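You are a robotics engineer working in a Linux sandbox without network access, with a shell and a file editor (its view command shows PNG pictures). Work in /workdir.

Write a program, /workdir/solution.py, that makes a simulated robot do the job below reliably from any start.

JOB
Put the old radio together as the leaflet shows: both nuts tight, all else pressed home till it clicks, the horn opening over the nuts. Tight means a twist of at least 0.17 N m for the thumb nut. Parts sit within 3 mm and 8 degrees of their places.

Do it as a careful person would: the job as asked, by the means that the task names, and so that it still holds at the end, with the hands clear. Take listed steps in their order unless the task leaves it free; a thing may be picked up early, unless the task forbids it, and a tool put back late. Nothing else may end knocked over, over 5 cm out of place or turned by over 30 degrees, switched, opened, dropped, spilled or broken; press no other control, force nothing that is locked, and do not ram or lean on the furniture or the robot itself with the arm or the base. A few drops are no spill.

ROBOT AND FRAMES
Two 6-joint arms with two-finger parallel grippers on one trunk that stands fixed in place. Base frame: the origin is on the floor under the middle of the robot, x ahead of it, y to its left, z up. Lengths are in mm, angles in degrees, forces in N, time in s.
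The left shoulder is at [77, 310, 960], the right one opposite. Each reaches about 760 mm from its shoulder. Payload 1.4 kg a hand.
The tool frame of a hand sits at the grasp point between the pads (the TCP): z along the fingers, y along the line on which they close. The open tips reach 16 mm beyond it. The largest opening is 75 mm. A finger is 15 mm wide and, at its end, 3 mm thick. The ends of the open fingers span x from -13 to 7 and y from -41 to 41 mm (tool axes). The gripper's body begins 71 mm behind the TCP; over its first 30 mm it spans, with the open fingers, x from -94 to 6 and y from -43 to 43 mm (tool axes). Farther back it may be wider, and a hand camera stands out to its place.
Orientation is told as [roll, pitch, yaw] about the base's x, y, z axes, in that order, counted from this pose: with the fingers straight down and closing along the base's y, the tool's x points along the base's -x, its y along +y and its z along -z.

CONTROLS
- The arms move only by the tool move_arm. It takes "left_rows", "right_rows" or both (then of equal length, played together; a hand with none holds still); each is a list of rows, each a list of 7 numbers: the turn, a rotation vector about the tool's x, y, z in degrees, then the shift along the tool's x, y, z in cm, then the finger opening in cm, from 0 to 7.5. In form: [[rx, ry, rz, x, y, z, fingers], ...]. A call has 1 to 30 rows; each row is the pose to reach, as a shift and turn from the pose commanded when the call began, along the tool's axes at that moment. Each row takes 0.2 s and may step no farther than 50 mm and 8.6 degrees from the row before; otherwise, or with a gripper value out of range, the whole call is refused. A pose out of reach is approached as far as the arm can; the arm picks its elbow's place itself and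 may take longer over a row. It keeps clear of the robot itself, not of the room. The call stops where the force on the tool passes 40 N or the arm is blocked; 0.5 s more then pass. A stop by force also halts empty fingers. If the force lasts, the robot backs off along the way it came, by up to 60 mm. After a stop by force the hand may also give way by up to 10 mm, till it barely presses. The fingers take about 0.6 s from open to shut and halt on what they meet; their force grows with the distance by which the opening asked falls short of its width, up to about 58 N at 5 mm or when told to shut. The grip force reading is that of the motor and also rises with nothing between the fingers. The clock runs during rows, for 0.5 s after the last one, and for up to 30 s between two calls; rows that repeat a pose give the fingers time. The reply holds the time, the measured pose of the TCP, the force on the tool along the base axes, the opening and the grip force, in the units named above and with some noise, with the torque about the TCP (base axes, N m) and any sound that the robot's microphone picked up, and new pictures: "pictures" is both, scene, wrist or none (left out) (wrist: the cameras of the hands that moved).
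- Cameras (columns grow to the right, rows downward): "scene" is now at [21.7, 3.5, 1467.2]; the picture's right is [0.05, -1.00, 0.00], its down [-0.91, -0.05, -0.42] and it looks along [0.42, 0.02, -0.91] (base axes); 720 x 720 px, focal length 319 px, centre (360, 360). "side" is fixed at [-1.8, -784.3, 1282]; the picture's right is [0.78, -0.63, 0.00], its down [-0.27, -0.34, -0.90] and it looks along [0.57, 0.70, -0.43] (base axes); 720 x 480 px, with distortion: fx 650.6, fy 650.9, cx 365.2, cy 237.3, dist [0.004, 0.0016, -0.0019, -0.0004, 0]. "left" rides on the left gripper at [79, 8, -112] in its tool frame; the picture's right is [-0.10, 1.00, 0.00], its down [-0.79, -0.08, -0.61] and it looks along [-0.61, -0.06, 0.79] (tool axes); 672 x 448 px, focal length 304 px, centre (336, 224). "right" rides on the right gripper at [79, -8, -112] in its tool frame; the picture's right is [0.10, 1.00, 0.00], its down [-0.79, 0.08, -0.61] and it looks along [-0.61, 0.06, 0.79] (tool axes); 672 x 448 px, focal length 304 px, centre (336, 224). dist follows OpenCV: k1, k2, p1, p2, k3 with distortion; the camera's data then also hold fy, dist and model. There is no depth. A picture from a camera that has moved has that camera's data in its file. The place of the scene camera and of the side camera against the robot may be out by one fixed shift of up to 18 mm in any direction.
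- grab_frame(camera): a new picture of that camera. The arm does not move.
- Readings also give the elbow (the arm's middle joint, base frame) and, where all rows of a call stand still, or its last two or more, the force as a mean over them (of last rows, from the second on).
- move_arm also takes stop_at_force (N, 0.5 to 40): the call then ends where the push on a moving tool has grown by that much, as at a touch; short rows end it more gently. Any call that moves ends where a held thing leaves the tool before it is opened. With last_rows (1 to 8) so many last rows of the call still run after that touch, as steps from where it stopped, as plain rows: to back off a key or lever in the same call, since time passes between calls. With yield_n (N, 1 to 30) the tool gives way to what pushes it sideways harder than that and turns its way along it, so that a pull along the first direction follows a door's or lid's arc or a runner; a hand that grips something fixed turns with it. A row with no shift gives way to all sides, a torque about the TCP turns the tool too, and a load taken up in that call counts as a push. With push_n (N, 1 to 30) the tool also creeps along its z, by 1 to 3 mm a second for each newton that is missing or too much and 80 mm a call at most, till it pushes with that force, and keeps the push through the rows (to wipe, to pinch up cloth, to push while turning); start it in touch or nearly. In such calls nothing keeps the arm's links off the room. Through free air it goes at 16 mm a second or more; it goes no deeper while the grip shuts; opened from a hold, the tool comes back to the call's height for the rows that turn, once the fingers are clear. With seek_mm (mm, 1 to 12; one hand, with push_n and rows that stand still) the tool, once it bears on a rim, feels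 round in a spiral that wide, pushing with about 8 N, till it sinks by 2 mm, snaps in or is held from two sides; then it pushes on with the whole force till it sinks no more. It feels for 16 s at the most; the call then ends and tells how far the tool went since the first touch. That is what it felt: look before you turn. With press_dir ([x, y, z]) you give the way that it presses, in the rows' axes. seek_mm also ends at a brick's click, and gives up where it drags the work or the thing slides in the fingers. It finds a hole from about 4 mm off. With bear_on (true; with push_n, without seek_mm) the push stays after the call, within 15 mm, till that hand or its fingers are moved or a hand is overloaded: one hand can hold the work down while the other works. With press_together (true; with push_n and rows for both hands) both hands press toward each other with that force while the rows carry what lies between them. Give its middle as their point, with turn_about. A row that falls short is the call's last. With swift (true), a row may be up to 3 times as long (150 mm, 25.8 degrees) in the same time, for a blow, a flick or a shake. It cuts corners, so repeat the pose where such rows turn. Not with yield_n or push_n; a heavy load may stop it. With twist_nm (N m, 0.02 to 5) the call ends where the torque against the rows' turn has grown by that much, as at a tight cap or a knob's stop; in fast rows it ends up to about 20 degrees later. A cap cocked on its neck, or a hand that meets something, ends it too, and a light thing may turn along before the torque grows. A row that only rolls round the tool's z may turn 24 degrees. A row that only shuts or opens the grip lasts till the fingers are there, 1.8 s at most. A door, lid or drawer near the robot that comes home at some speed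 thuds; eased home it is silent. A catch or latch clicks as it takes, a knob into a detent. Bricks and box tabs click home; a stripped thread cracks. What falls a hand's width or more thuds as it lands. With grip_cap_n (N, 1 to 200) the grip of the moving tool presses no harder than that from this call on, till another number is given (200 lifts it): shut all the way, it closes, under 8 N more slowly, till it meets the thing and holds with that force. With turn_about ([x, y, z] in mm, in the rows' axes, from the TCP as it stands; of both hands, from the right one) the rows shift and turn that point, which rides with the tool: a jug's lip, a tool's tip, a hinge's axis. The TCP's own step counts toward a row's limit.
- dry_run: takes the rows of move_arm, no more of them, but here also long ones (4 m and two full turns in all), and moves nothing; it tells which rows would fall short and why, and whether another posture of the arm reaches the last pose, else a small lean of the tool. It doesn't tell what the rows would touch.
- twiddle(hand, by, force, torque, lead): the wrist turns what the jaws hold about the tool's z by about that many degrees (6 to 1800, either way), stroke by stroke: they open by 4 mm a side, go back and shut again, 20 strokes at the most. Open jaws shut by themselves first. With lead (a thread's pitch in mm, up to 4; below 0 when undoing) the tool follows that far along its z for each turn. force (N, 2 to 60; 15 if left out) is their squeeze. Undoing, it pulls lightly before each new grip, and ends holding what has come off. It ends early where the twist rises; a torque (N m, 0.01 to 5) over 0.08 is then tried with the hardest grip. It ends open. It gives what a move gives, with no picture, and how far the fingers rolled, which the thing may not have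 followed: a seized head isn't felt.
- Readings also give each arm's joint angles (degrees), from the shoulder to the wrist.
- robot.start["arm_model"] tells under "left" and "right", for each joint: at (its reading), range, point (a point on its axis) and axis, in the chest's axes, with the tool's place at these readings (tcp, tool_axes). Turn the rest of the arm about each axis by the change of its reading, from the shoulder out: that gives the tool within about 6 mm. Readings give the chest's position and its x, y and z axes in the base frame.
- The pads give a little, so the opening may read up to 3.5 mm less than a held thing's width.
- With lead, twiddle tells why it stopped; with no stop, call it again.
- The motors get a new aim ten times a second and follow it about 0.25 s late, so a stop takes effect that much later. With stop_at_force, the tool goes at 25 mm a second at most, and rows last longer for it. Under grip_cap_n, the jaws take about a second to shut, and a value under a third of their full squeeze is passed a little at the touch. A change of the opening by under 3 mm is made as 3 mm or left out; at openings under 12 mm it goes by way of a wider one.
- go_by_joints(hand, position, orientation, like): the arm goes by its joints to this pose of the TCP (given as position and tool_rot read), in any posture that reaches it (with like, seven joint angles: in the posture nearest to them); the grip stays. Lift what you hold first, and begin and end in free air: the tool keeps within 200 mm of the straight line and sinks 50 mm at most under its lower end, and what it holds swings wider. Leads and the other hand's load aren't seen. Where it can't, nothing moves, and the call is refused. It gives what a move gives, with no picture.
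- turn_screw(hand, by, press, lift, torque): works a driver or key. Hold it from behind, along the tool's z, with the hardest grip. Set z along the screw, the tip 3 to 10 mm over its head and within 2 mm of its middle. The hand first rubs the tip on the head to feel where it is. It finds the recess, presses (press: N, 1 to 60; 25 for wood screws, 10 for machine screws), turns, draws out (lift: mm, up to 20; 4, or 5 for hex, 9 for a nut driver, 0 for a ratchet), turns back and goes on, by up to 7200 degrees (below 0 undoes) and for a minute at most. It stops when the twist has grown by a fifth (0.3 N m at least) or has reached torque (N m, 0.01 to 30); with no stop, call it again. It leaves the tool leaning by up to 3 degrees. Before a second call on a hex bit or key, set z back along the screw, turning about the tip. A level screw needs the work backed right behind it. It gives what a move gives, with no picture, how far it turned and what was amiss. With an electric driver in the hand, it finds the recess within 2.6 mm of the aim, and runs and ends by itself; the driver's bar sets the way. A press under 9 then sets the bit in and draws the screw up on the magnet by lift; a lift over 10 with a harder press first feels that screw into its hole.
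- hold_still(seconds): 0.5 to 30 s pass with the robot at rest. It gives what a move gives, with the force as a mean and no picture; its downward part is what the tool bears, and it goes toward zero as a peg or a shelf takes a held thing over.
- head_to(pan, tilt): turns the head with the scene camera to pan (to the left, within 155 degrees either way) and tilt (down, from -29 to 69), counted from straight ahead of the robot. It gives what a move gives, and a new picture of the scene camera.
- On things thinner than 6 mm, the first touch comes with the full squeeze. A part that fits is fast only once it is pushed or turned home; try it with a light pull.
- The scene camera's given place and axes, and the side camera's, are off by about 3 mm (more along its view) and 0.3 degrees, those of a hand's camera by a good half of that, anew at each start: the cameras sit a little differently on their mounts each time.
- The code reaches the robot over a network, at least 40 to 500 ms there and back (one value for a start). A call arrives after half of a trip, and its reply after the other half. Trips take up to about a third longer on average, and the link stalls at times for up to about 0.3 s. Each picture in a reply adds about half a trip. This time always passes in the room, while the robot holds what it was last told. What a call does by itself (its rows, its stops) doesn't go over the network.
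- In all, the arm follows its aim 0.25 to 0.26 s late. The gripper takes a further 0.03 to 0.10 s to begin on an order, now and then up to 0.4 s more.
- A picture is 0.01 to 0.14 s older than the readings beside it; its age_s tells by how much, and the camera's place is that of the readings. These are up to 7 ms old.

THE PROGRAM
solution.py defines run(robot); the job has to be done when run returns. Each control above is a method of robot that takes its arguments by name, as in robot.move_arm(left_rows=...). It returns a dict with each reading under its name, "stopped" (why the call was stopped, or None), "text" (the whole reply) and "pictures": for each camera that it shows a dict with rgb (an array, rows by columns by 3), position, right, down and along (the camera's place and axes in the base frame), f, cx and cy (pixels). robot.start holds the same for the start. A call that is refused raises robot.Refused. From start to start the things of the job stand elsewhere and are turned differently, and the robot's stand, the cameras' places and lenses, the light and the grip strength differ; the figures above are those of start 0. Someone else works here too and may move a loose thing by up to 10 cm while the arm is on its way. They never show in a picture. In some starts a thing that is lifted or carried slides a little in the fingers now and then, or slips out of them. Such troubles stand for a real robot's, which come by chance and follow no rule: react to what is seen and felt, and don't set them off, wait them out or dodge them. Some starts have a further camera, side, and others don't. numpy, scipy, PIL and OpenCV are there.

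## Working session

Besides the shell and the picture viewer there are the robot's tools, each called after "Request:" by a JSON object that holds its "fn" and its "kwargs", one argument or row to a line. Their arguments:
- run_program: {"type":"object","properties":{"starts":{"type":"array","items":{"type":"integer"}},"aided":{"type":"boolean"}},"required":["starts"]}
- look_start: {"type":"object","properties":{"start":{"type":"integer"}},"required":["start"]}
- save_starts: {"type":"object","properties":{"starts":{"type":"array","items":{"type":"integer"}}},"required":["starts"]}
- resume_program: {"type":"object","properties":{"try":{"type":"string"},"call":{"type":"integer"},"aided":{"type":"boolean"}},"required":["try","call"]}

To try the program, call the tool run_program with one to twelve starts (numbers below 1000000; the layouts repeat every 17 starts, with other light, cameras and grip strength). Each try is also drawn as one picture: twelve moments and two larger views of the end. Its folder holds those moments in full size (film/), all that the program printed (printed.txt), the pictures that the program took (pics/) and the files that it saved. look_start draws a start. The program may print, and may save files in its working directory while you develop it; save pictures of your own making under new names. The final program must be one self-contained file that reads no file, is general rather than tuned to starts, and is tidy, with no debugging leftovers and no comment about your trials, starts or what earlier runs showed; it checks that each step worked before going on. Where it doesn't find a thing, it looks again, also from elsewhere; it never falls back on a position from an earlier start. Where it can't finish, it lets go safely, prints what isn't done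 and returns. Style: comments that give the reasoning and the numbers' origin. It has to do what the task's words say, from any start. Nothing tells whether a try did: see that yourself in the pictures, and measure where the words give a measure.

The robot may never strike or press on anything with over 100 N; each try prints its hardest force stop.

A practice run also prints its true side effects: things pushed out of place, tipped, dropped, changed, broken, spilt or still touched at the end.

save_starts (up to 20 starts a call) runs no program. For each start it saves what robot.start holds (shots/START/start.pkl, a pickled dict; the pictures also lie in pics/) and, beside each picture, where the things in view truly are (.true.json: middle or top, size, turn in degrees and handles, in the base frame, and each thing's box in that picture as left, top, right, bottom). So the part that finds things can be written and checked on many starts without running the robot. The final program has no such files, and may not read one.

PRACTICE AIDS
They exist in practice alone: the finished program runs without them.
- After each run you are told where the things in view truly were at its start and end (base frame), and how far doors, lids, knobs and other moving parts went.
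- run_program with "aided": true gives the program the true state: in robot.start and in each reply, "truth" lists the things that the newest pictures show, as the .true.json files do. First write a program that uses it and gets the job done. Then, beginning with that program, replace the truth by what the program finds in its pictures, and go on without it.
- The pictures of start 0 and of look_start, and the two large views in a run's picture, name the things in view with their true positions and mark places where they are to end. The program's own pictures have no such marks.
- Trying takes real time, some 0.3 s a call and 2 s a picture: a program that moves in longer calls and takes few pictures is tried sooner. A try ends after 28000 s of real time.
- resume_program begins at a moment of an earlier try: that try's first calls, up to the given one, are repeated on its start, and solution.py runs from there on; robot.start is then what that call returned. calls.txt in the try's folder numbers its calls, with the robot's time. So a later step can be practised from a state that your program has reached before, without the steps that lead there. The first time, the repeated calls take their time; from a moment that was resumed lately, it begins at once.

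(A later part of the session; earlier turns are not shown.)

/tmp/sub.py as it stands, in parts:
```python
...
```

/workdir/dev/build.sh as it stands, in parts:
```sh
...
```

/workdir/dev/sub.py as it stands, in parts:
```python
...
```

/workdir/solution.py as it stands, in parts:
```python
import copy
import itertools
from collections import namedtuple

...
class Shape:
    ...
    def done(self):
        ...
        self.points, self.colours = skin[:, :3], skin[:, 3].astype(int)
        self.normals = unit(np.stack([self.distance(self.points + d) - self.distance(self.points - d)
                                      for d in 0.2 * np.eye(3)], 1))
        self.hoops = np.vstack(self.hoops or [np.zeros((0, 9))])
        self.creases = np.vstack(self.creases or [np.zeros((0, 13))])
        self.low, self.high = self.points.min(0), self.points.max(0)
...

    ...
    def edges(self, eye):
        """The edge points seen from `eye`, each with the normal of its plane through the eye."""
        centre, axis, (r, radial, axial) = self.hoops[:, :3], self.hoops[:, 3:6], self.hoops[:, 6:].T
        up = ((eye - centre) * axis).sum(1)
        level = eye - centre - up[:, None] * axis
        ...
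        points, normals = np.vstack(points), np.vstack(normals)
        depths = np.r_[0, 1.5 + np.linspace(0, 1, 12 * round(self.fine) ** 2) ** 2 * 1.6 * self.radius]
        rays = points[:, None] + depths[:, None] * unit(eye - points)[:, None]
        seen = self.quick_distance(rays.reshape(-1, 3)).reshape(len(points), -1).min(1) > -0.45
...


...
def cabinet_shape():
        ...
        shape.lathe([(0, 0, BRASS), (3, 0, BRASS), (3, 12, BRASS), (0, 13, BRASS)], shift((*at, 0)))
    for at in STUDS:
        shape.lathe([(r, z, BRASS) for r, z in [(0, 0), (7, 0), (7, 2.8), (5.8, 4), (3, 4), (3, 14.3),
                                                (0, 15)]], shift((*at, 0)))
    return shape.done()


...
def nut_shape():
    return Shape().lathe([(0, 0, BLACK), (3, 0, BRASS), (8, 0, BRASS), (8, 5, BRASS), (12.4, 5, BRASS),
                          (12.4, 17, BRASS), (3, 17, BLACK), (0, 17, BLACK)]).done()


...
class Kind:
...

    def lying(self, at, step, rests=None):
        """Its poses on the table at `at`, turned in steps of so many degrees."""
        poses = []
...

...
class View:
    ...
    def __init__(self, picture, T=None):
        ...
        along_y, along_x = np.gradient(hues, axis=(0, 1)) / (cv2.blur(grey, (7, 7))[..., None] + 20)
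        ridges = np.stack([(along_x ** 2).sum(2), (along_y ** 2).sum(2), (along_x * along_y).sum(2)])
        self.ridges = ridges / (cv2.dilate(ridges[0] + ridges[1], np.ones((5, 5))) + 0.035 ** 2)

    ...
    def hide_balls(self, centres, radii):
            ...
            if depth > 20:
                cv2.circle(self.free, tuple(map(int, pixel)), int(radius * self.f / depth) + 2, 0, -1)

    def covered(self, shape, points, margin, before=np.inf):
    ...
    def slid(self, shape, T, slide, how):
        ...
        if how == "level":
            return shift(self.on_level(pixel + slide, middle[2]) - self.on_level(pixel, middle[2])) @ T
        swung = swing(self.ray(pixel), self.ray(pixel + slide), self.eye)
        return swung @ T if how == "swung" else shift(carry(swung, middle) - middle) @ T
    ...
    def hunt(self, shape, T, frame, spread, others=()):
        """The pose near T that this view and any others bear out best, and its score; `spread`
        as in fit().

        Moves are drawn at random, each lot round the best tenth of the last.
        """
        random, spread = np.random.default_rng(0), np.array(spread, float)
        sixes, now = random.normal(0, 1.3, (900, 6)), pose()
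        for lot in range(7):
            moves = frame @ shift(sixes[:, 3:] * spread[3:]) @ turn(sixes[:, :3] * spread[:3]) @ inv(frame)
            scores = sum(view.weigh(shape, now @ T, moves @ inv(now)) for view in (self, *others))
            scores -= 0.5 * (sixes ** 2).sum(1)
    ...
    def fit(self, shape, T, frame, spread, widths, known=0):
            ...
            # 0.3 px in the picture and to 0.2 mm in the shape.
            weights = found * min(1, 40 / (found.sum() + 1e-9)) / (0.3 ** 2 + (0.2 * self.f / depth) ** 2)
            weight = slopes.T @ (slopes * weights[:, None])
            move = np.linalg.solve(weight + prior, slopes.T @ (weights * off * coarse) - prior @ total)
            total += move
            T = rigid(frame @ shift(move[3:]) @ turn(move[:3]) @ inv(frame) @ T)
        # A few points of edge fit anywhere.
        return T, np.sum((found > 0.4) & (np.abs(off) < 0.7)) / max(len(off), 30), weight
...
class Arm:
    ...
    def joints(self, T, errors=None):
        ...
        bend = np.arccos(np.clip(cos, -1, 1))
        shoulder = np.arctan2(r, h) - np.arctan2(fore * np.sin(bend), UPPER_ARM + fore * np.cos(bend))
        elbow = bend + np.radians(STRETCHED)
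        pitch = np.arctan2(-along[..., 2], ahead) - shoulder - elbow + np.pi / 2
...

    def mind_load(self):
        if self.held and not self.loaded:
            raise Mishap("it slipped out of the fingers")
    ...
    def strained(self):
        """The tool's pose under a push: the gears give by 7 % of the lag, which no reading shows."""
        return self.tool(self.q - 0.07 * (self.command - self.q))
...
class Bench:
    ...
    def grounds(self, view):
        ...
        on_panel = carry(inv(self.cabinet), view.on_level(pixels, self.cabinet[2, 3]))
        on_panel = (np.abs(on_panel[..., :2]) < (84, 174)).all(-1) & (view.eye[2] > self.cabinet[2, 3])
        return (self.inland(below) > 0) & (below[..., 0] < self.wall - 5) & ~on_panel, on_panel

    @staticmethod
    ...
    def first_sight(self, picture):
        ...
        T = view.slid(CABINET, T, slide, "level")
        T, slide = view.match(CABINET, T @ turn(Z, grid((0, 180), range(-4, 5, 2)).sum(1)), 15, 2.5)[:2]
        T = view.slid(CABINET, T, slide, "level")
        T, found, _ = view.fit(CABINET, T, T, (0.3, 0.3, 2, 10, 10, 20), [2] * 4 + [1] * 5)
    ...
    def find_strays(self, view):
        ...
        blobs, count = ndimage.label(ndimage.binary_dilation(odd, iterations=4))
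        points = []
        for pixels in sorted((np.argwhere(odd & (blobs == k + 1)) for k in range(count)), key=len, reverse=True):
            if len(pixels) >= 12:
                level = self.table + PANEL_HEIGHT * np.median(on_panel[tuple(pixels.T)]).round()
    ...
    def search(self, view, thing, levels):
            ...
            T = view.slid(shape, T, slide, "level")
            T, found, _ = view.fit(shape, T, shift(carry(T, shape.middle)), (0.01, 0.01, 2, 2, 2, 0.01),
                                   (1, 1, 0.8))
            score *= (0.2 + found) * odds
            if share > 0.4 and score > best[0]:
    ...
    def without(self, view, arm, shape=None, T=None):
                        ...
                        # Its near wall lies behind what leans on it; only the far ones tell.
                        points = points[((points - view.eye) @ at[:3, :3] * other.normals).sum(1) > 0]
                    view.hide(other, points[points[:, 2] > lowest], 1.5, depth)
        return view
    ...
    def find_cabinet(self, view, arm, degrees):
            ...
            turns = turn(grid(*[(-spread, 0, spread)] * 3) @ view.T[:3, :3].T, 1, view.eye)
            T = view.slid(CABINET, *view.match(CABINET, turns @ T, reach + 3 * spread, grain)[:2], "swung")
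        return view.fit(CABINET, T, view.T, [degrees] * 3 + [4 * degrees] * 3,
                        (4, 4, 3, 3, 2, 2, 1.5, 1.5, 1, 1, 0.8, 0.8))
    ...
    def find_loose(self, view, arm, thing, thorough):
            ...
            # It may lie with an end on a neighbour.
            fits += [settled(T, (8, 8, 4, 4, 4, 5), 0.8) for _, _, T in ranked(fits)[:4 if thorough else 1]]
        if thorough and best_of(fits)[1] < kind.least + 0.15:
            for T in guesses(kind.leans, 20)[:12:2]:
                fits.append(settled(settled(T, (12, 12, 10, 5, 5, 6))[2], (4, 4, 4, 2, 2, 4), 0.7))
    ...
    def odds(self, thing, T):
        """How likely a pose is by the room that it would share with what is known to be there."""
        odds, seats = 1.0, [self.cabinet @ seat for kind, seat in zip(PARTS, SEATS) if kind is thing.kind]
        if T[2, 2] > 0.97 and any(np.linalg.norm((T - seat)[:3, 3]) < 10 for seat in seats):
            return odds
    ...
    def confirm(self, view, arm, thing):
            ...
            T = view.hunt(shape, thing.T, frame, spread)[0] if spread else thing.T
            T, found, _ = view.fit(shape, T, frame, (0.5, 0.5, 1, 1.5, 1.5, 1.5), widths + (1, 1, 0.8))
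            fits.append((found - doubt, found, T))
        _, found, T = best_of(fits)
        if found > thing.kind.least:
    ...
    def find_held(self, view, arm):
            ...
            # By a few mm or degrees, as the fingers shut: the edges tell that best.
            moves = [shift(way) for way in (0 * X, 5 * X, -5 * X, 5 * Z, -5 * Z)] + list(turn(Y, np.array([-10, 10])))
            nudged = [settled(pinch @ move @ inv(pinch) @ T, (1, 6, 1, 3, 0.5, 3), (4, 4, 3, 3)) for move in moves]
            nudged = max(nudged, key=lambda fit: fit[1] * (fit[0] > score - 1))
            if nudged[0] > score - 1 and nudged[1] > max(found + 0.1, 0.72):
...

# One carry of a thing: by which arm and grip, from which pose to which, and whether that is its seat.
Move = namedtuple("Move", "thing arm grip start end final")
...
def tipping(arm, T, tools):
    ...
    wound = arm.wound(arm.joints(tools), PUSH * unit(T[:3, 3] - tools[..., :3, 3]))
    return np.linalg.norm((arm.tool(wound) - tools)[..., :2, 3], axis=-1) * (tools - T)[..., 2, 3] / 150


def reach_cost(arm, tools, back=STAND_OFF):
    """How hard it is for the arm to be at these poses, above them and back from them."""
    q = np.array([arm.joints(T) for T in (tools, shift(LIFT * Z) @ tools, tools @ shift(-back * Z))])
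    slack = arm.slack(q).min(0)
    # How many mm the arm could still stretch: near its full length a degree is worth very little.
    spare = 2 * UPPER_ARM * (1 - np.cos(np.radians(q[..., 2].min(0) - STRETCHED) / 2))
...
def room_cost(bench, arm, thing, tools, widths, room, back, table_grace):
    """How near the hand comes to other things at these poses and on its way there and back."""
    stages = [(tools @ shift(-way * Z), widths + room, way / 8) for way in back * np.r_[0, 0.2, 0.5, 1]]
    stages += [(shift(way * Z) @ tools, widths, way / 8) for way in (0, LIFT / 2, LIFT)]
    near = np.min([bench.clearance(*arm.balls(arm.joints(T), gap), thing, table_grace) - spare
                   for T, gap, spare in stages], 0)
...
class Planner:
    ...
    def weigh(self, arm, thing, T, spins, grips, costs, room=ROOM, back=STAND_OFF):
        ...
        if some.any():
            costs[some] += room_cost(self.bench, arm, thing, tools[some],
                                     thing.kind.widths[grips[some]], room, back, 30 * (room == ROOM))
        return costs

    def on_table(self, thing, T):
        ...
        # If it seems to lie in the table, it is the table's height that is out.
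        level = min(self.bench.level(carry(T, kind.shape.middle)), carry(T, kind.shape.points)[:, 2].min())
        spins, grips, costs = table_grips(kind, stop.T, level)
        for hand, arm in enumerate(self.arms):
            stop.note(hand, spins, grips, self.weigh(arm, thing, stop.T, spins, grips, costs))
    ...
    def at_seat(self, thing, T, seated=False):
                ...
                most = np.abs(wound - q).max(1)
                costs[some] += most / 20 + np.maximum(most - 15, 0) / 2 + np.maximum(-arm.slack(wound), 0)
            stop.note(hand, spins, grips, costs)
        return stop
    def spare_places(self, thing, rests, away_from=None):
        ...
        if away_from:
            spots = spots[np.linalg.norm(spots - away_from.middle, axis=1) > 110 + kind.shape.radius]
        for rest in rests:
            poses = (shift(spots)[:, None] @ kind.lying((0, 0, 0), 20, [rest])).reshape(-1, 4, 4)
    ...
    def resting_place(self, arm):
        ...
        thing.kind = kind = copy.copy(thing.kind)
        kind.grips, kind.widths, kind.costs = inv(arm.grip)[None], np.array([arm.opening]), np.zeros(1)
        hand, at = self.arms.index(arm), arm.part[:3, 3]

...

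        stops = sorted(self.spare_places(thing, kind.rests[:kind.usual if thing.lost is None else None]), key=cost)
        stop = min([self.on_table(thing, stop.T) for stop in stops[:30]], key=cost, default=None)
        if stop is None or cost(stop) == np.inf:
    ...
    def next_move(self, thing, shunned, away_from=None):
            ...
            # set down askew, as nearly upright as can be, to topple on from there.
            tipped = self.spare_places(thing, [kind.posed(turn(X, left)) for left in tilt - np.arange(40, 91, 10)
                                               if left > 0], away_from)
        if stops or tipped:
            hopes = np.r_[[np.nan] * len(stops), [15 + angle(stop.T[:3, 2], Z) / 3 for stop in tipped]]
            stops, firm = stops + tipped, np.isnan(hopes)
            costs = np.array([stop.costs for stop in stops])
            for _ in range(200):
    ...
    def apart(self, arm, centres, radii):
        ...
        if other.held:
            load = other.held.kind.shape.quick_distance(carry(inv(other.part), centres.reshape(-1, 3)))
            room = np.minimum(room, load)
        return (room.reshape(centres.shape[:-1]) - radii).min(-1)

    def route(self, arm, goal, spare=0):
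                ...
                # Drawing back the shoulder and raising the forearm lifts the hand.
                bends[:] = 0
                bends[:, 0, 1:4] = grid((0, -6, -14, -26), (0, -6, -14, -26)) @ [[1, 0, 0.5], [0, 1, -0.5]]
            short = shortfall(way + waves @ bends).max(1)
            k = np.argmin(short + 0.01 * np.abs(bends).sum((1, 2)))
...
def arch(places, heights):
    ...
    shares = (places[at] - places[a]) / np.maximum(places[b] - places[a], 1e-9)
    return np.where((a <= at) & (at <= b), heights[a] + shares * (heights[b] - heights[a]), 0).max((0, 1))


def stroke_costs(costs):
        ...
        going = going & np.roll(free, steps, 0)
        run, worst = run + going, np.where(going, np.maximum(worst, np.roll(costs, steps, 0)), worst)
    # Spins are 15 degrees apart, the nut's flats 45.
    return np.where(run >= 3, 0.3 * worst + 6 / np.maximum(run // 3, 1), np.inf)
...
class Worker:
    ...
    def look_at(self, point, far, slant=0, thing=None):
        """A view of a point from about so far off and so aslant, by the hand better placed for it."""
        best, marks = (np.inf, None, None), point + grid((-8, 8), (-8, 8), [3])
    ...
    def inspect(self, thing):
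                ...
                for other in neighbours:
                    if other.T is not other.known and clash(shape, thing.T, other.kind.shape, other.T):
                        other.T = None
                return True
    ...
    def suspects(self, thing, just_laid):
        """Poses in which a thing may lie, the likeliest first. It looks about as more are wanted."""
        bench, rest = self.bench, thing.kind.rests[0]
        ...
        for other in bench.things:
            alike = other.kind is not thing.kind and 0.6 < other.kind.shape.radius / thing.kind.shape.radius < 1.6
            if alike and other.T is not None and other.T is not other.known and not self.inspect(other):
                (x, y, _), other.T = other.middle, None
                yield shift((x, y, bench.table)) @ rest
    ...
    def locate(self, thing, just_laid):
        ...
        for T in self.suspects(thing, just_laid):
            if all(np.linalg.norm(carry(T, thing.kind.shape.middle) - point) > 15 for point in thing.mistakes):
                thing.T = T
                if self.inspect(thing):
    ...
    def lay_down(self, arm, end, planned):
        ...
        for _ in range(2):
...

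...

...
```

```bash
cd /workdir; cp solution.py /tmp/before_wrap.py; python - <<'E'
exec(open('/workdir/dev/sub.py').read())
sub(A,'''import copy
import itertools
''','''"""Puts the old radio together in the leaflet's order: link, nuts, knobs, valves, coils, horn.

The head camera finds the cabinet and the parts, and the cabinet serves to calibrate each arm with
its hand's camera. Each part is then looked at from close by, taken (and laid down for a new grip
if need be), lined up over its seat by sight and lowered into it. A click tells that a part is
home, the wrist's torque that a nut is tight. After any setback the part is sought anew.
"""
import copy
import itertools
''')
sub(A,'''        self.normals = unit(np.stack([self.distance(self.points + d) - self.distance(self.points - d)
                                      for d in 0.2 * np.eye(3)], 1))
''','''        self.normals = unit(np.stack([
            self.distance(self.points + d) - self.distance(self.points - d)
            for d in 0.2 * np.eye(3)], 1))
''')
sub(A,'''        centre, axis, (r, radial, axial) = self.hoops[:, :3], self.hoops[:, 3:6], self.hoops[:, 6:].T
''','''        centre, axis = self.hoops[:, :3], self.hoops[:, 3:6]
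        r, radial, axial = self.hoops[:, 6:].T
''')
sub(A,'''        depths = np.r_[0, 1.5 + np.linspace(0, 1, 12 * round(self.fine) ** 2) ** 2 * 1.6 * self.radius]
''','''        # An edge shows if the way from it to the eye does not run through the shape.
        shares = np.linspace(0, 1, 12 * round(self.fine) ** 2) ** 2
        depths = np.r_[0, 1.5 + shares * 1.6 * self.radius]
''')
sub(B,'''    for at in STUDS:
        shape.lathe([(r, z, BRASS) for r, z in [(0, 0), (7, 0), (7, 2.8), (5.8, 4), (3, 4), (3, 14.3),
                                                (0, 15)]], shift((*at, 0)))
''','''    stud = [(0, 0), (7, 0), (7, 2.8), (5.8, 4), (3, 4), (3, 14.3), (0, 15)]
    for at in STUDS:
        shape.lathe([(r, z, BRASS) for r, z in stud], shift((*at, 0)))
''')
sub(B,'''    return Shape().lathe([(0, 0, BLACK), (3, 0, BRASS), (8, 0, BRASS), (8, 5, BRASS), (12.4, 5, BRASS),
                          (12.4, 17, BRASS), (3, 17, BLACK), (0, 17, BLACK)]).done()''','''    return Shape().lathe([(0, 0, BLACK), (3, 0, BRASS), (8, 0, BRASS), (8, 5, BRASS),
                          (12.4, 5, BRASS), (12.4, 17, BRASS), (3, 17, BLACK),
                          (0, 17, BLACK)]).done()''')
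sub(C,'''        ridges = np.stack([(along_x ** 2).sum(2), (along_y ** 2).sum(2), (along_x * along_y).sum(2)])
''','''        ridges = np.stack([along_x ** 2, along_y ** 2, along_x * along_y]).sum(3)
''')
sub(C,'''                cv2.circle(self.free, tuple(map(int, pixel)), int(radius * self.f / depth) + 2, 0, -1)
''','''                size = int(radius * self.f / depth) + 2
                cv2.circle(self.free, tuple(map(int, pixel)), size, 0, -1)
''')
sub(C,'''            return shift(self.on_level(pixel + slide, middle[2]) - self.on_level(pixel, middle[2])) @ T
''','''            way = self.on_level(pixel + slide, middle[2]) - self.on_level(pixel, middle[2])
            return shift(way) @ T
''')
sub(C,'''        for lot in range(7):
            moves = frame @ shift(sixes[:, 3:] * spread[3:]) @ turn(sixes[:, :3] * spread[:3]) @ inv(frame)
''','''        for _ in range(7):
            sized = sixes * spread
            moves = frame @ shift(sized[:, 3:]) @ turn(sized[:, :3]) @ inv(frame)
''')
sub(C,'''        """The pose near T that this view and any others bear out best, and its score; `spread`
        as in fit().

        Moves are drawn at random, each lot round the best tenth of the last.
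''','''        """The pose near T that this view and any others bear out best, and its score.

        Moves are drawn at random, each lot round the best tenth of the last. `frame` and `spread`
        are as in fit().
''')
sub(C,'''            weights = found * min(1, 40 / (found.sum() + 1e-9)) / (0.3 ** 2 + (0.2 * self.f / depth) ** 2)
            weight = slopes.T @ (slopes * weights[:, None])
            move = np.linalg.solve(weight + prior, slopes.T @ (weights * off * coarse) - prior @ total)
''','''            weights = found * min(1, 40 / (found.sum() + 1e-9))
            weights = weights / (0.3 ** 2 + (0.2 * self.f / depth) ** 2)
            weight = slopes.T @ (slopes * weights[:, None])
            move = np.linalg.solve(weight + prior,
                                   slopes.T @ (weights * off * coarse) - prior @ total)
''')
sub(D,'''        shoulder = np.arctan2(r, h) - np.arctan2(fore * np.sin(bend), UPPER_ARM + fore * np.cos(bend))
''','''        shoulder = (np.arctan2(r, h)
                    - np.arctan2(fore * np.sin(bend), UPPER_ARM + fore * np.cos(bend)))
''')
sub(D,'''"""The tool's pose under a push: the gears give by 7 % of the lag, which no reading shows."""''','''"""The tool's pose under a push: the gears give, unread, by 7 % of the lag."""''')
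sub(E,'''        on_panel = (np.abs(on_panel[..., :2]) < (84, 174)).all(-1) & (view.eye[2] > self.cabinet[2, 3])
''','''        on_panel = (np.abs(on_panel[..., :2]) < (84, 174)).all(-1)
        on_panel &= view.eye[2] > self.cabinet[2, 3]
''')
sub(E,'''        T, slide = view.match(CABINET, T @ turn(Z, grid((0, 180), range(-4, 5, 2)).sum(1)), 15, 2.5)[:2]
''','''        # Only the sockets tell its front from its back, so both are tried more finely.
        turns = turn(Z, grid((0, 180), range(-4, 5, 2)).sum(1))
        T, slide = view.match(CABINET, T @ turns, 15, 2.5)[:2]
''')
sub(E,'''        points = []
        for pixels in sorted((np.argwhere(odd & (blobs == k + 1)) for k in range(count)), key=len, reverse=True):
''','''        blobs, points = [np.argwhere(odd & (blobs == k + 1)) for k in range(count)], []
        for pixels in sorted(blobs, key=len, reverse=True):
''')
sub(E,'''            T, found, _ = view.fit(shape, T, shift(carry(T, shape.middle)), (0.01, 0.01, 2, 2, 2, 0.01),
                                   (1, 1, 0.8))
''','''            T, found, _ = view.fit(shape, T, shift(carry(T, shape.middle)),
                                   (0.01, 0.01, 2, 2, 2, 0.01), (1, 1, 0.8))
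''')
sub(E,'''                        points = points[((points - view.eye) @ at[:3, :3] * other.normals).sum(1) > 0]
''','''                        rays = (points - view.eye) @ at[:3, :3]
                        points = points[(rays * other.normals).sum(1) > 0]
''')
sub(E,'''            T = view.slid(CABINET, *view.match(CABINET, turns @ T, reach + 3 * spread, grain)[:2], "swung")
''','''            T, slide = view.match(CABINET, turns @ T, reach + 3 * spread, grain)[:2]
            T = view.slid(CABINET, T, slide, "swung")
''')
sub(E,'''            fits += [settled(T, (8, 8, 4, 4, 4, 5), 0.8) for _, _, T in ranked(fits)[:4 if thorough else 1]]
''','''            fits += [settled(T, (8, 8, 4, 4, 4, 5), 0.8)
                     for _, _, T in ranked(fits)[:4 if thorough else 1]]
''')
sub(E,'''        odds, seats = 1.0, [self.cabinet @ seat for kind, seat in zip(PARTS, SEATS) if kind is thing.kind]
''','''        odds = 1.0
        seats = [self.cabinet @ seat for kind, seat in zip(PARTS, SEATS) if kind is thing.kind]
''')
sub(E,'''            T, found, _ = view.fit(shape, T, frame, (0.5, 0.5, 1, 1.5, 1.5, 1.5), widths + (1, 1, 0.8))
''','''            T, found, _ = view.fit(shape, T, frame, (0.5, 0.5, 1, 1.5, 1.5, 1.5),
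                                   widths + (1, 1, 0.8))
''')
sub(E,'''            moves = [shift(way) for way in (0 * X, 5 * X, -5 * X, 5 * Z, -5 * Z)] + list(turn(Y, np.array([-10, 10])))
            nudged = [settled(pinch @ move @ inv(pinch) @ T, (1, 6, 1, 3, 0.5, 3), (4, 4, 3, 3)) for move in moves]
''','''            moves = [*shift([0 * X, 5 * X, -5 * X, 5 * Z, -5 * Z]), *turn(Y, np.array([-10, 10]))]
            nudged = [settled(pinch @ move @ inv(pinch) @ T, (1, 6, 1, 3, 0.5, 3), (4, 4, 3, 3))
                      for move in moves]
''')
sub(F,'''# One carry of a thing: by which arm and grip, from which pose to which, and whether that is its seat.''','''# One carry of a thing: by which arm and grip, from where to where, and whether that is its seat.''')
sub(F,'''    return np.linalg.norm((arm.tool(wound) - tools)[..., :2, 3], axis=-1) * (tools - T)[..., 2, 3] / 150
''','''    astray = np.linalg.norm((arm.tool(wound) - tools)[..., :2, 3], axis=-1)
    return astray * (tools - T)[..., 2, 3] / 150
''')
sub(F,'''    q = np.array([arm.joints(T) for T in (tools, shift(LIFT * Z) @ tools, tools @ shift(-back * Z))])
''','''    q = np.array([arm.joints(T)
                  for T in (tools, shift(LIFT * Z) @ tools, tools @ shift(-back * Z))])
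''')
sub(F,'''    stages = [(tools @ shift(-way * Z), widths + room, way / 8) for way in back * np.r_[0, 0.2, 0.5, 1]]
''','''    stages = [(tools @ shift(-way * Z), widths + room, way / 8)
              for way in back * np.r_[0, 0.2, 0.5, 1]]
''')
sub(F,'''            costs[some] += room_cost(self.bench, arm, thing, tools[some],
                                     thing.kind.widths[grips[some]], room, back, 30 * (room == ROOM))
''','''            widths, table_grace = thing.kind.widths[grips[some]], 30 * (room == ROOM)
            costs[some] += room_cost(self.bench, arm, thing, tools[some], widths, room, back,
                                     table_grace)
''')
sub(F,'''        level = min(self.bench.level(carry(T, kind.shape.middle)), carry(T, kind.shape.points)[:, 2].min())
''','''        level = min(self.bench.level(carry(T, kind.shape.middle)),
                    carry(T, kind.shape.points)[:, 2].min())
''')
sub(F,'''                costs[some] += most / 20 + np.maximum(most - 15, 0) / 2 + np.maximum(-arm.slack(wound), 0)
''','''                costs[some] += (most / 20 + np.maximum(most - 15, 0) / 2
                                + np.maximum(-arm.slack(wound), 0))
''')
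sub(F,'''            spots = spots[np.linalg.norm(spots - away_from.middle, axis=1) > 110 + kind.shape.radius]
''','''            apart = np.linalg.norm(spots - away_from.middle, axis=1)
            spots = spots[apart > 110 + kind.shape.radius]
''')
sub(F,'''        kind.grips, kind.widths, kind.costs = inv(arm.grip)[None], np.array([arm.opening]), np.zeros(1)
''','''        kind.grips, kind.widths = inv(arm.grip)[None], np.array([arm.opening])
        kind.costs = np.zeros(1)
''')
sub(F,'''        stops = sorted(self.spare_places(thing, kind.rests[:kind.usual if thing.lost is None else None]), key=cost)
''','''        rests = kind.rests[:kind.usual if thing.lost is None else None]
        stops = sorted(self.spare_places(thing, rests), key=cost)
''')
sub(F,'''            tipped = self.spare_places(thing, [kind.posed(turn(X, left)) for left in tilt - np.arange(40, 91, 10)
                                               if left > 0], away_from)
''','''            askew = [kind.posed(turn(X, left)) for left in tilt - np.arange(40, 91, 10) if left > 0]
            tipped = self.spare_places(thing, askew, away_from)
''')
sub(F,'''            hopes = np.r_[[np.nan] * len(stops), [15 + angle(stop.T[:3, 2], Z) / 3 for stop in tipped]]
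''','''            hopes = np.r_[[np.nan] * len(stops),
                          [15 + angle(stop.T[:3, 2], Z) / 3 for stop in tipped]]
''')
sub(F,'''            load = other.held.kind.shape.quick_distance(carry(inv(other.part), centres.reshape(-1, 3)))
            room = np.minimum(room, load)
''','''            points = carry(inv(other.part), centres.reshape(-1, 3))
            room = np.minimum(room, other.held.kind.shape.quick_distance(points))
''')
sub(F,'''                bends[:] = 0
                bends[:, 0, 1:4] = grid((0, -6, -14, -26), (0, -6, -14, -26)) @ [[1, 0, 0.5], [0, 1, -0.5]]
''','''                bends[:], raises = 0, (0, -6, -14, -26)
                bends[:, 0, 1:4] = grid(raises, raises) @ [[1, 0, 0.5], [0, 1, -0.5]]
''')
sub(F,'''    return np.where((a <= at) & (at <= b), heights[a] + shares * (heights[b] - heights[a]), 0).max((0, 1))
''','''    chords = heights[a] + shares * (heights[b] - heights[a])
    return np.where((a <= at) & (at <= b), chords, 0).max((0, 1))
''')
sub(F,'''        run, worst = run + going, np.where(going, np.maximum(worst, np.roll(costs, steps, 0)), worst)
''','''        run += going
        worst = np.where(going, np.maximum(worst, np.roll(costs, steps, 0)), worst)
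''')
sub(G,'''"""A view of a point from about so far off and so aslant, by the hand better placed for it."""''','''"""A view of a point from about so far off and so aslant, by the hand better placed."""''')
sub(G,'''                    if other.T is not other.known and clash(shape, thing.T, other.kind.shape, other.T):
''','''                    unsure = other.T is not other.known
                    if unsure and clash(shape, thing.T, other.kind.shape, other.T):
''')
sub(G,'''"""Poses in which a thing may lie, the likeliest first. It looks about as more are wanted."""''','''"""Poses in which a thing may lie, the likeliest first. For more, it looks about."""''')
sub(G,'''            alike = other.kind is not thing.kind and 0.6 < other.kind.shape.radius / thing.kind.shape.radius < 1.6
            if alike and other.T is not None and other.T is not other.known and not self.inspect(other):
''','''            alike = 0.6 < other.kind.shape.radius / thing.kind.shape.radius < 1.6
            unsure = other.T is not None and other.T is not other.known
            if alike and unsure and other.kind is not thing.kind and not self.inspect(other):
''')
sub(G,'''            if all(np.linalg.norm(carry(T, thing.kind.shape.middle) - point) > 15 for point in thing.mistakes):
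''','''            middle = carry(T, thing.kind.shape.middle)
            if all(np.linalg.norm(middle - point) > 15 for point in thing.mistakes):
''')
sub(G,'''# The table's height is known to some 1.5 mm. The joints' friction may once pass for a touch.''','''# The table's height is known to 1.5 mm. The joints' friction may once pass for a touch.''')
sub(G,'''        usual = any(angle(end[2, :3], rest[2, :3]) < 5 for rest in thing.kind.rests[:thing.kind.usual])
        thing.lost = None if usual else end[:3, 3]
''','''        usual = thing.kind.rests[:thing.kind.usual]
        right = any(angle(end[2, :3], rest[2, :3]) < 5 for rest in usual)
        thing.lost = None if right else end[:3, 3]
''')
sub(G,'''        over = shift((spot[0] - 0.5) * ahead + spot[1] * np.cross(Z, ahead) + (rim + HOVER) * Z) @ seat
''','''        beside = (spot[0] - 0.5) * ahead + spot[1] * np.cross(Z, ahead)
        over = shift(beside + (rim + HOVER) * Z) @ seat
''')
sub(G,'''        poses = [line(part, raised, 3), line(raised, aside, 3, 2), [aside], line(aside, over, 1.5), [over]]
''','''        poses = [line(part, raised, 3), line(raised, aside, 3, 2), [aside],
                 line(aside, over, 1.5), [over]]
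''')
sub(G,'''        whole = shown(carry(arm.part, HORN.shape.hoops[::3, :3])).mean(1) + shown(carry(arm.part, HORN.shape.creases[::9, :3])).mean(1)
''','''        whole = sum(shown(carry(arm.part, points)).mean(1)
                    for points in (HORN.shape.hoops[::3, :3], HORN.shape.creases[::9, :3]))
''')
sub(G,'''            if np.linalg.norm(miss[:3, 3] * (1, 1, 0.5)) < 3.5 and np.linalg.norm(turn_of(miss)) < 2:
''','''            near = np.linalg.norm(miss[:3, 3] * (1, 1, 0.5)) < 3.5
            if near and np.linalg.norm(turn_of(miss)) < 2:
''')
sub(G,'''            arm.bear(pose(seat[:3, :3], [*arm.part[:2, 3], max(seat[2, 3], arm.part[2, 3] - 5)]), 2.5)
''','''            x, y, z = arm.part[:3, 3]
            arm.bear(pose(seat[:3, :3], (x, y, max(seat[2, 3], z - 5))), 2.5)
''')
sub(G,'''        place, grip, width = inv(bench.cabinet) @ move.end, NUT.grips[move.grip], NUT.widths[move.grip]
''','''        place = inv(bench.cabinet) @ move.end
        grip, width = NUT.grips[move.grip], NUT.widths[move.grip]
''')
sub(G,'''                at = max(at, np.linalg.norm(turn_of(inv(tools) @ arm.tool()), axis=1).argmin())
''','''                at = max(at, arm.nearest(tools))
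''')
sub(G,'''            back = shift(14 * Z) @ tools[:np.linalg.norm(turn_of(inv(tools) @ arm.tool()), axis=1).argmin() + 1]
''','''            back = shift(14 * Z) @ tools[:arm.nearest(tools) + 1]
''')
sub(D,'''    def mind_load(self):
''','''    def nearest(self, tools):
        """Which of these poses is turned most like the tool."""
        return np.linalg.norm(turn_of(inv(tools) @ self.tool()), axis=1).argmin()

    def mind_load(self):
''')
sub(G,'''        gently = kind in (LINK, NUT) or kind is HORN and not seated and tipping(arm, move.end, tool) > TIPPY
''','''        tippy = kind is HORN and not seated and tipping(arm, move.end, tool) > TIPPY
        gently = kind in (LINK, NUT) or tippy
''')
sub(G,'''            moves = (planner.next_move(other, shunned[other.kind], thing) for other in planner.hindrances(thing))
''','''            moves = (planner.next_move(other, shunned[other.kind], thing)
                     for other in planner.hindrances(thing))
''')
sub(G,'''                seated = thing.place is not None and (thing.kind is not HORN or self.stands_true(thing))
''','''                seated = thing.place is not None
                if seated and thing.kind is HORN:
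                    seated = self.stands_true(thing)
''')
sub(G,'''                    # The next try is to differ from this one.
                    grips = move.thing.kind.grips
                    off = inv(grips[move.grip]) @ grips
                    unlike = np.linalg.norm(off[:, :3, 3], axis=1) / 20 + np.linalg.norm(turn_of(off), axis=1) / 25
                    shunned[move.thing.kind][self.arms.index(move.arm)] += 1.5 * blame * np.exp(-unlike)
''','''                    # The next try is to differ from this one.
                    hand, kind = self.arms.index(move.arm), move.thing.kind
                    shunned[kind][hand] += 1.5 * blame * kind.likeness(move.grip)
''')
sub(B,'''    def lying(self, at, step, rests=None):
''','''    def likeness(self, grip):
        """How like this grip each of its grips is, from 0 to 1; 20 mm or 25 degrees leave a third."""
        off = inv(self.grips[grip]) @ self.grips
        return np.exp(-np.linalg.norm(off[:, :3, 3], axis=1) / 20
                      - np.linalg.norm(turn_of(off), axis=1) / 25)

    def lying(self, at, step, rests=None):
'''.replace('"""How like this grip each of its grips is, from 0 to 1; 20 mm or 25 degrees leave a third."""','"""How like this one each of its grips is. 20 mm or 25 degrees off leave a third."""'))
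sub(G,'''        worker.get_ready()
    except Setback as setback:
''','''        worker.get_ready()
    except TROUBLES as setback:
''')
E
dev/build.sh final; awk 'length>100 {print FNR": "$0}' solution.py; python dev/unused.py; grep -nE "^\s*(for|if|else|elif|while|def).*:$" -A1 solution.py | grep -c XXX
```

```text
2695 solution.py
global _
global _
global _
0
```

```bash
cd /workdir; head -20 dev/mock.py | cut -c1-160; tail -12 dev/mock.py | cut -c1-200; (time timeout 560 python dev/mock.py 23) 2>&1 | tail -15 | cut -c1-200
```

```text
"""crude kinematic stand-in for the robot, to catch slips of the pen: mock.py NN"""
import os,sys,glob,pickle,shutil,time,runpy
os.environ['OMP_NUM_THREADS']='1';os.environ['OPENBLAS_NUM_THREADS']='1'
exec(open('/workdir/dev/lib.py').read())
RGB=np.array([(200,160,110),(205,160,55),(45,42,42),(120,122,125),(190,60,60),(60,125,85),(60,100,170),(120,85,68),(225,215,185),(240,240,240),(70,68,70),(215,1
class Mock:
    class Refused(Exception): pass
    def __init__(s,n):
        d,p,truth=[a for a in scenes() if a[0][-2:]==n][0]
        s.cab,s.T=truth_poses(truth);s.rng=np.random.default_rng(1)
        class R: start={h+k:v for h in('left','right') for k,v in(('_tool_rot',[0,0,0]),('_position',[300,0,1000]))}
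        s.arms={h:Arm(R,h) for h in('left','right')};s.q={h:a.parked*[.5,1,1,1,1,1] for h,a in s.arms.items()}
        for a in s.arms.values(): a.errors[:6]=s.rng.normal(0,1.5,6);a.errors[9:12]=s.rng.normal(0,1,3)
        s.gap={h:75. for h in s.arms};s.held={};s.head=View(p).T;s.t=0;s.cmd={};s.turned={};s.start=s.reply()
    def reply(s,stopped=None,text=''):
        r=dict(stopped=stopped,text=text,t=s.t,pictures={})
        for h,a in s.arms.items():
            T=a.tool(s.q[h],np.zeros(15))
            r.update({h+'_position':T[:3,3].round(1).tolist(),h+'_tool_rot':Rotation.from_matrix((T@FINGERS_DOWN)[:3,:3]).as_euler('xyz',degrees=True).round(1).
        return r
            elif g<s.gap[h]-3:
                for i,k in enumerate(PARTS):
                    P=carry(inv(tool)@s.T[i],k.shape.points);P=P[(P[:,2]<16)&(P[:,2]>-20)&(P[:,0]<7)&(P[:,0]>-1-.85*(16-P[:,2]))&(np.abs(P[:,1])<s.gap[h]/2+1)]
                    if len(P)>5 and np.ptp(P[:,1])>g:
                        w=np.ptp(P[:,1]);s.held[h]=(i,shift(-(P[:,1].max()+P[:,1].min())/2*Y)@inv(tool)@s.T[i],w);g=w-1;break
            s.gap[h]=g
        r=s.reply()
        if heard: r['heard']=heard
        return r
d='/tmp/mock'+sys.argv[1]+('_start'+sys.argv[2] if sys.argv[2:] else '');shutil.rmtree(d,ignore_errors=True);os.makedirs(d);m=Mock(sys.argv[1]);os.chdir(d)
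open('s.py','w').write(open('/workdir/solution.py').read().replace('if found > 0.7:','if found > 0.45:'));runpy.run_path('s.py')['run'](m)
print('done',m.t)
cream knob: it is not where it was
green coil: it did not find its hole
horn: it is not to be found
horn: it is not to be found
horn: it is not to be found
horn: it is not to be found
horn: the fingers did not close on it as they should
Not fitted: horn.
done 1315.800000000001

real	5m32.089s
user	5m20.158s
sys	0m11.161s
```

```bash
cd /workdir; for d in runs/02[4-8]_*; do [ -f $d/log.txt ] && echo $d $(tail -1 $d/log.txt | cut -c1-8) $(stat -c %y $d/o/0001* | cut -c12-19) $(stat -c %y $d/log.txt | cut -c12-19) $(tail -1 $d/calls.txt); done; df -h /workdir | tail -1
```

```text
runs/024_start55 1881.6 s 23:47:29 00:18:29 737 1781.5 s grab_frame
runs/024_start56 1814.7 s 23:47:27 00:17:21 767 1625.4 s grab_frame
runs/024_start57 1646.0 s 23:47:27 00:14:33 684 1513.7 s grab_frame
runs/024_start58 1875.6 s 23:47:25 00:18:21 773 1817.7 s grab_frame
runs/025_start48 1611.5 s 00:23:53 00:50:20 680 1482.0 s grab_frame
runs/025_start49 1941.2 s 00:23:53 00:55:49 710 1859.5 s grab_frame
runs/025_start59 1712.1 s 00:23:53 00:52:01 720 1543.4 s grab_frame
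runs/025_start60 2032.6 s 00:23:50 00:57:18 814 1843.9 s grab_frame
runs/026_start50 2821.7 s 01:11:30 01:57:54 717 1708.5 s grab_frame
runs/026_start51 3551.5 s 01:11:29 02:10:03 838 2122.0 s grab_frame
runs/026_start52 2603.3 s 01:10:23 01:53:21 711 1605.2 s grab_frame
runs/026_start53 10025.2 01:10:24 03:57:04 2189 5582.6 s grab_frame
runs/026_start54 2124.0 s 01:11:32 01:46:18 574 1320.5 s grab_frame
runs/026_start62 3095.3 s 01:11:30 02:02:30 812 2048.6 s grab_frame
runs/026_start65 2772.1 s 01:10:21 01:56:06 687 1661.4 s grab_frame
runs/026_start67 3168.8 s 01:10:19 02:02:43 858 1849.9 s grab_frame
runs/027_start54 181.2 R 04:28:50 04:30:21 55 162.0 s grab_frame
runs/028_start70 4018.5 s 04:32:20 05:38:56 1001 2485.7 s grab_frame
runs/028_start71 2438.5 s 04:32:35 05:12:54 740 1553.1 s grab_frame
runs/028_start75 2598.8 s 04:32:32 05:15:31 795 1701.9 s grab_frame
runs/028_start79 3712.3 s 04:32:22 05:33:56 1205 2404.4 s grab_frame
/dev/vda        252G  9.8G   72G  13% /
```

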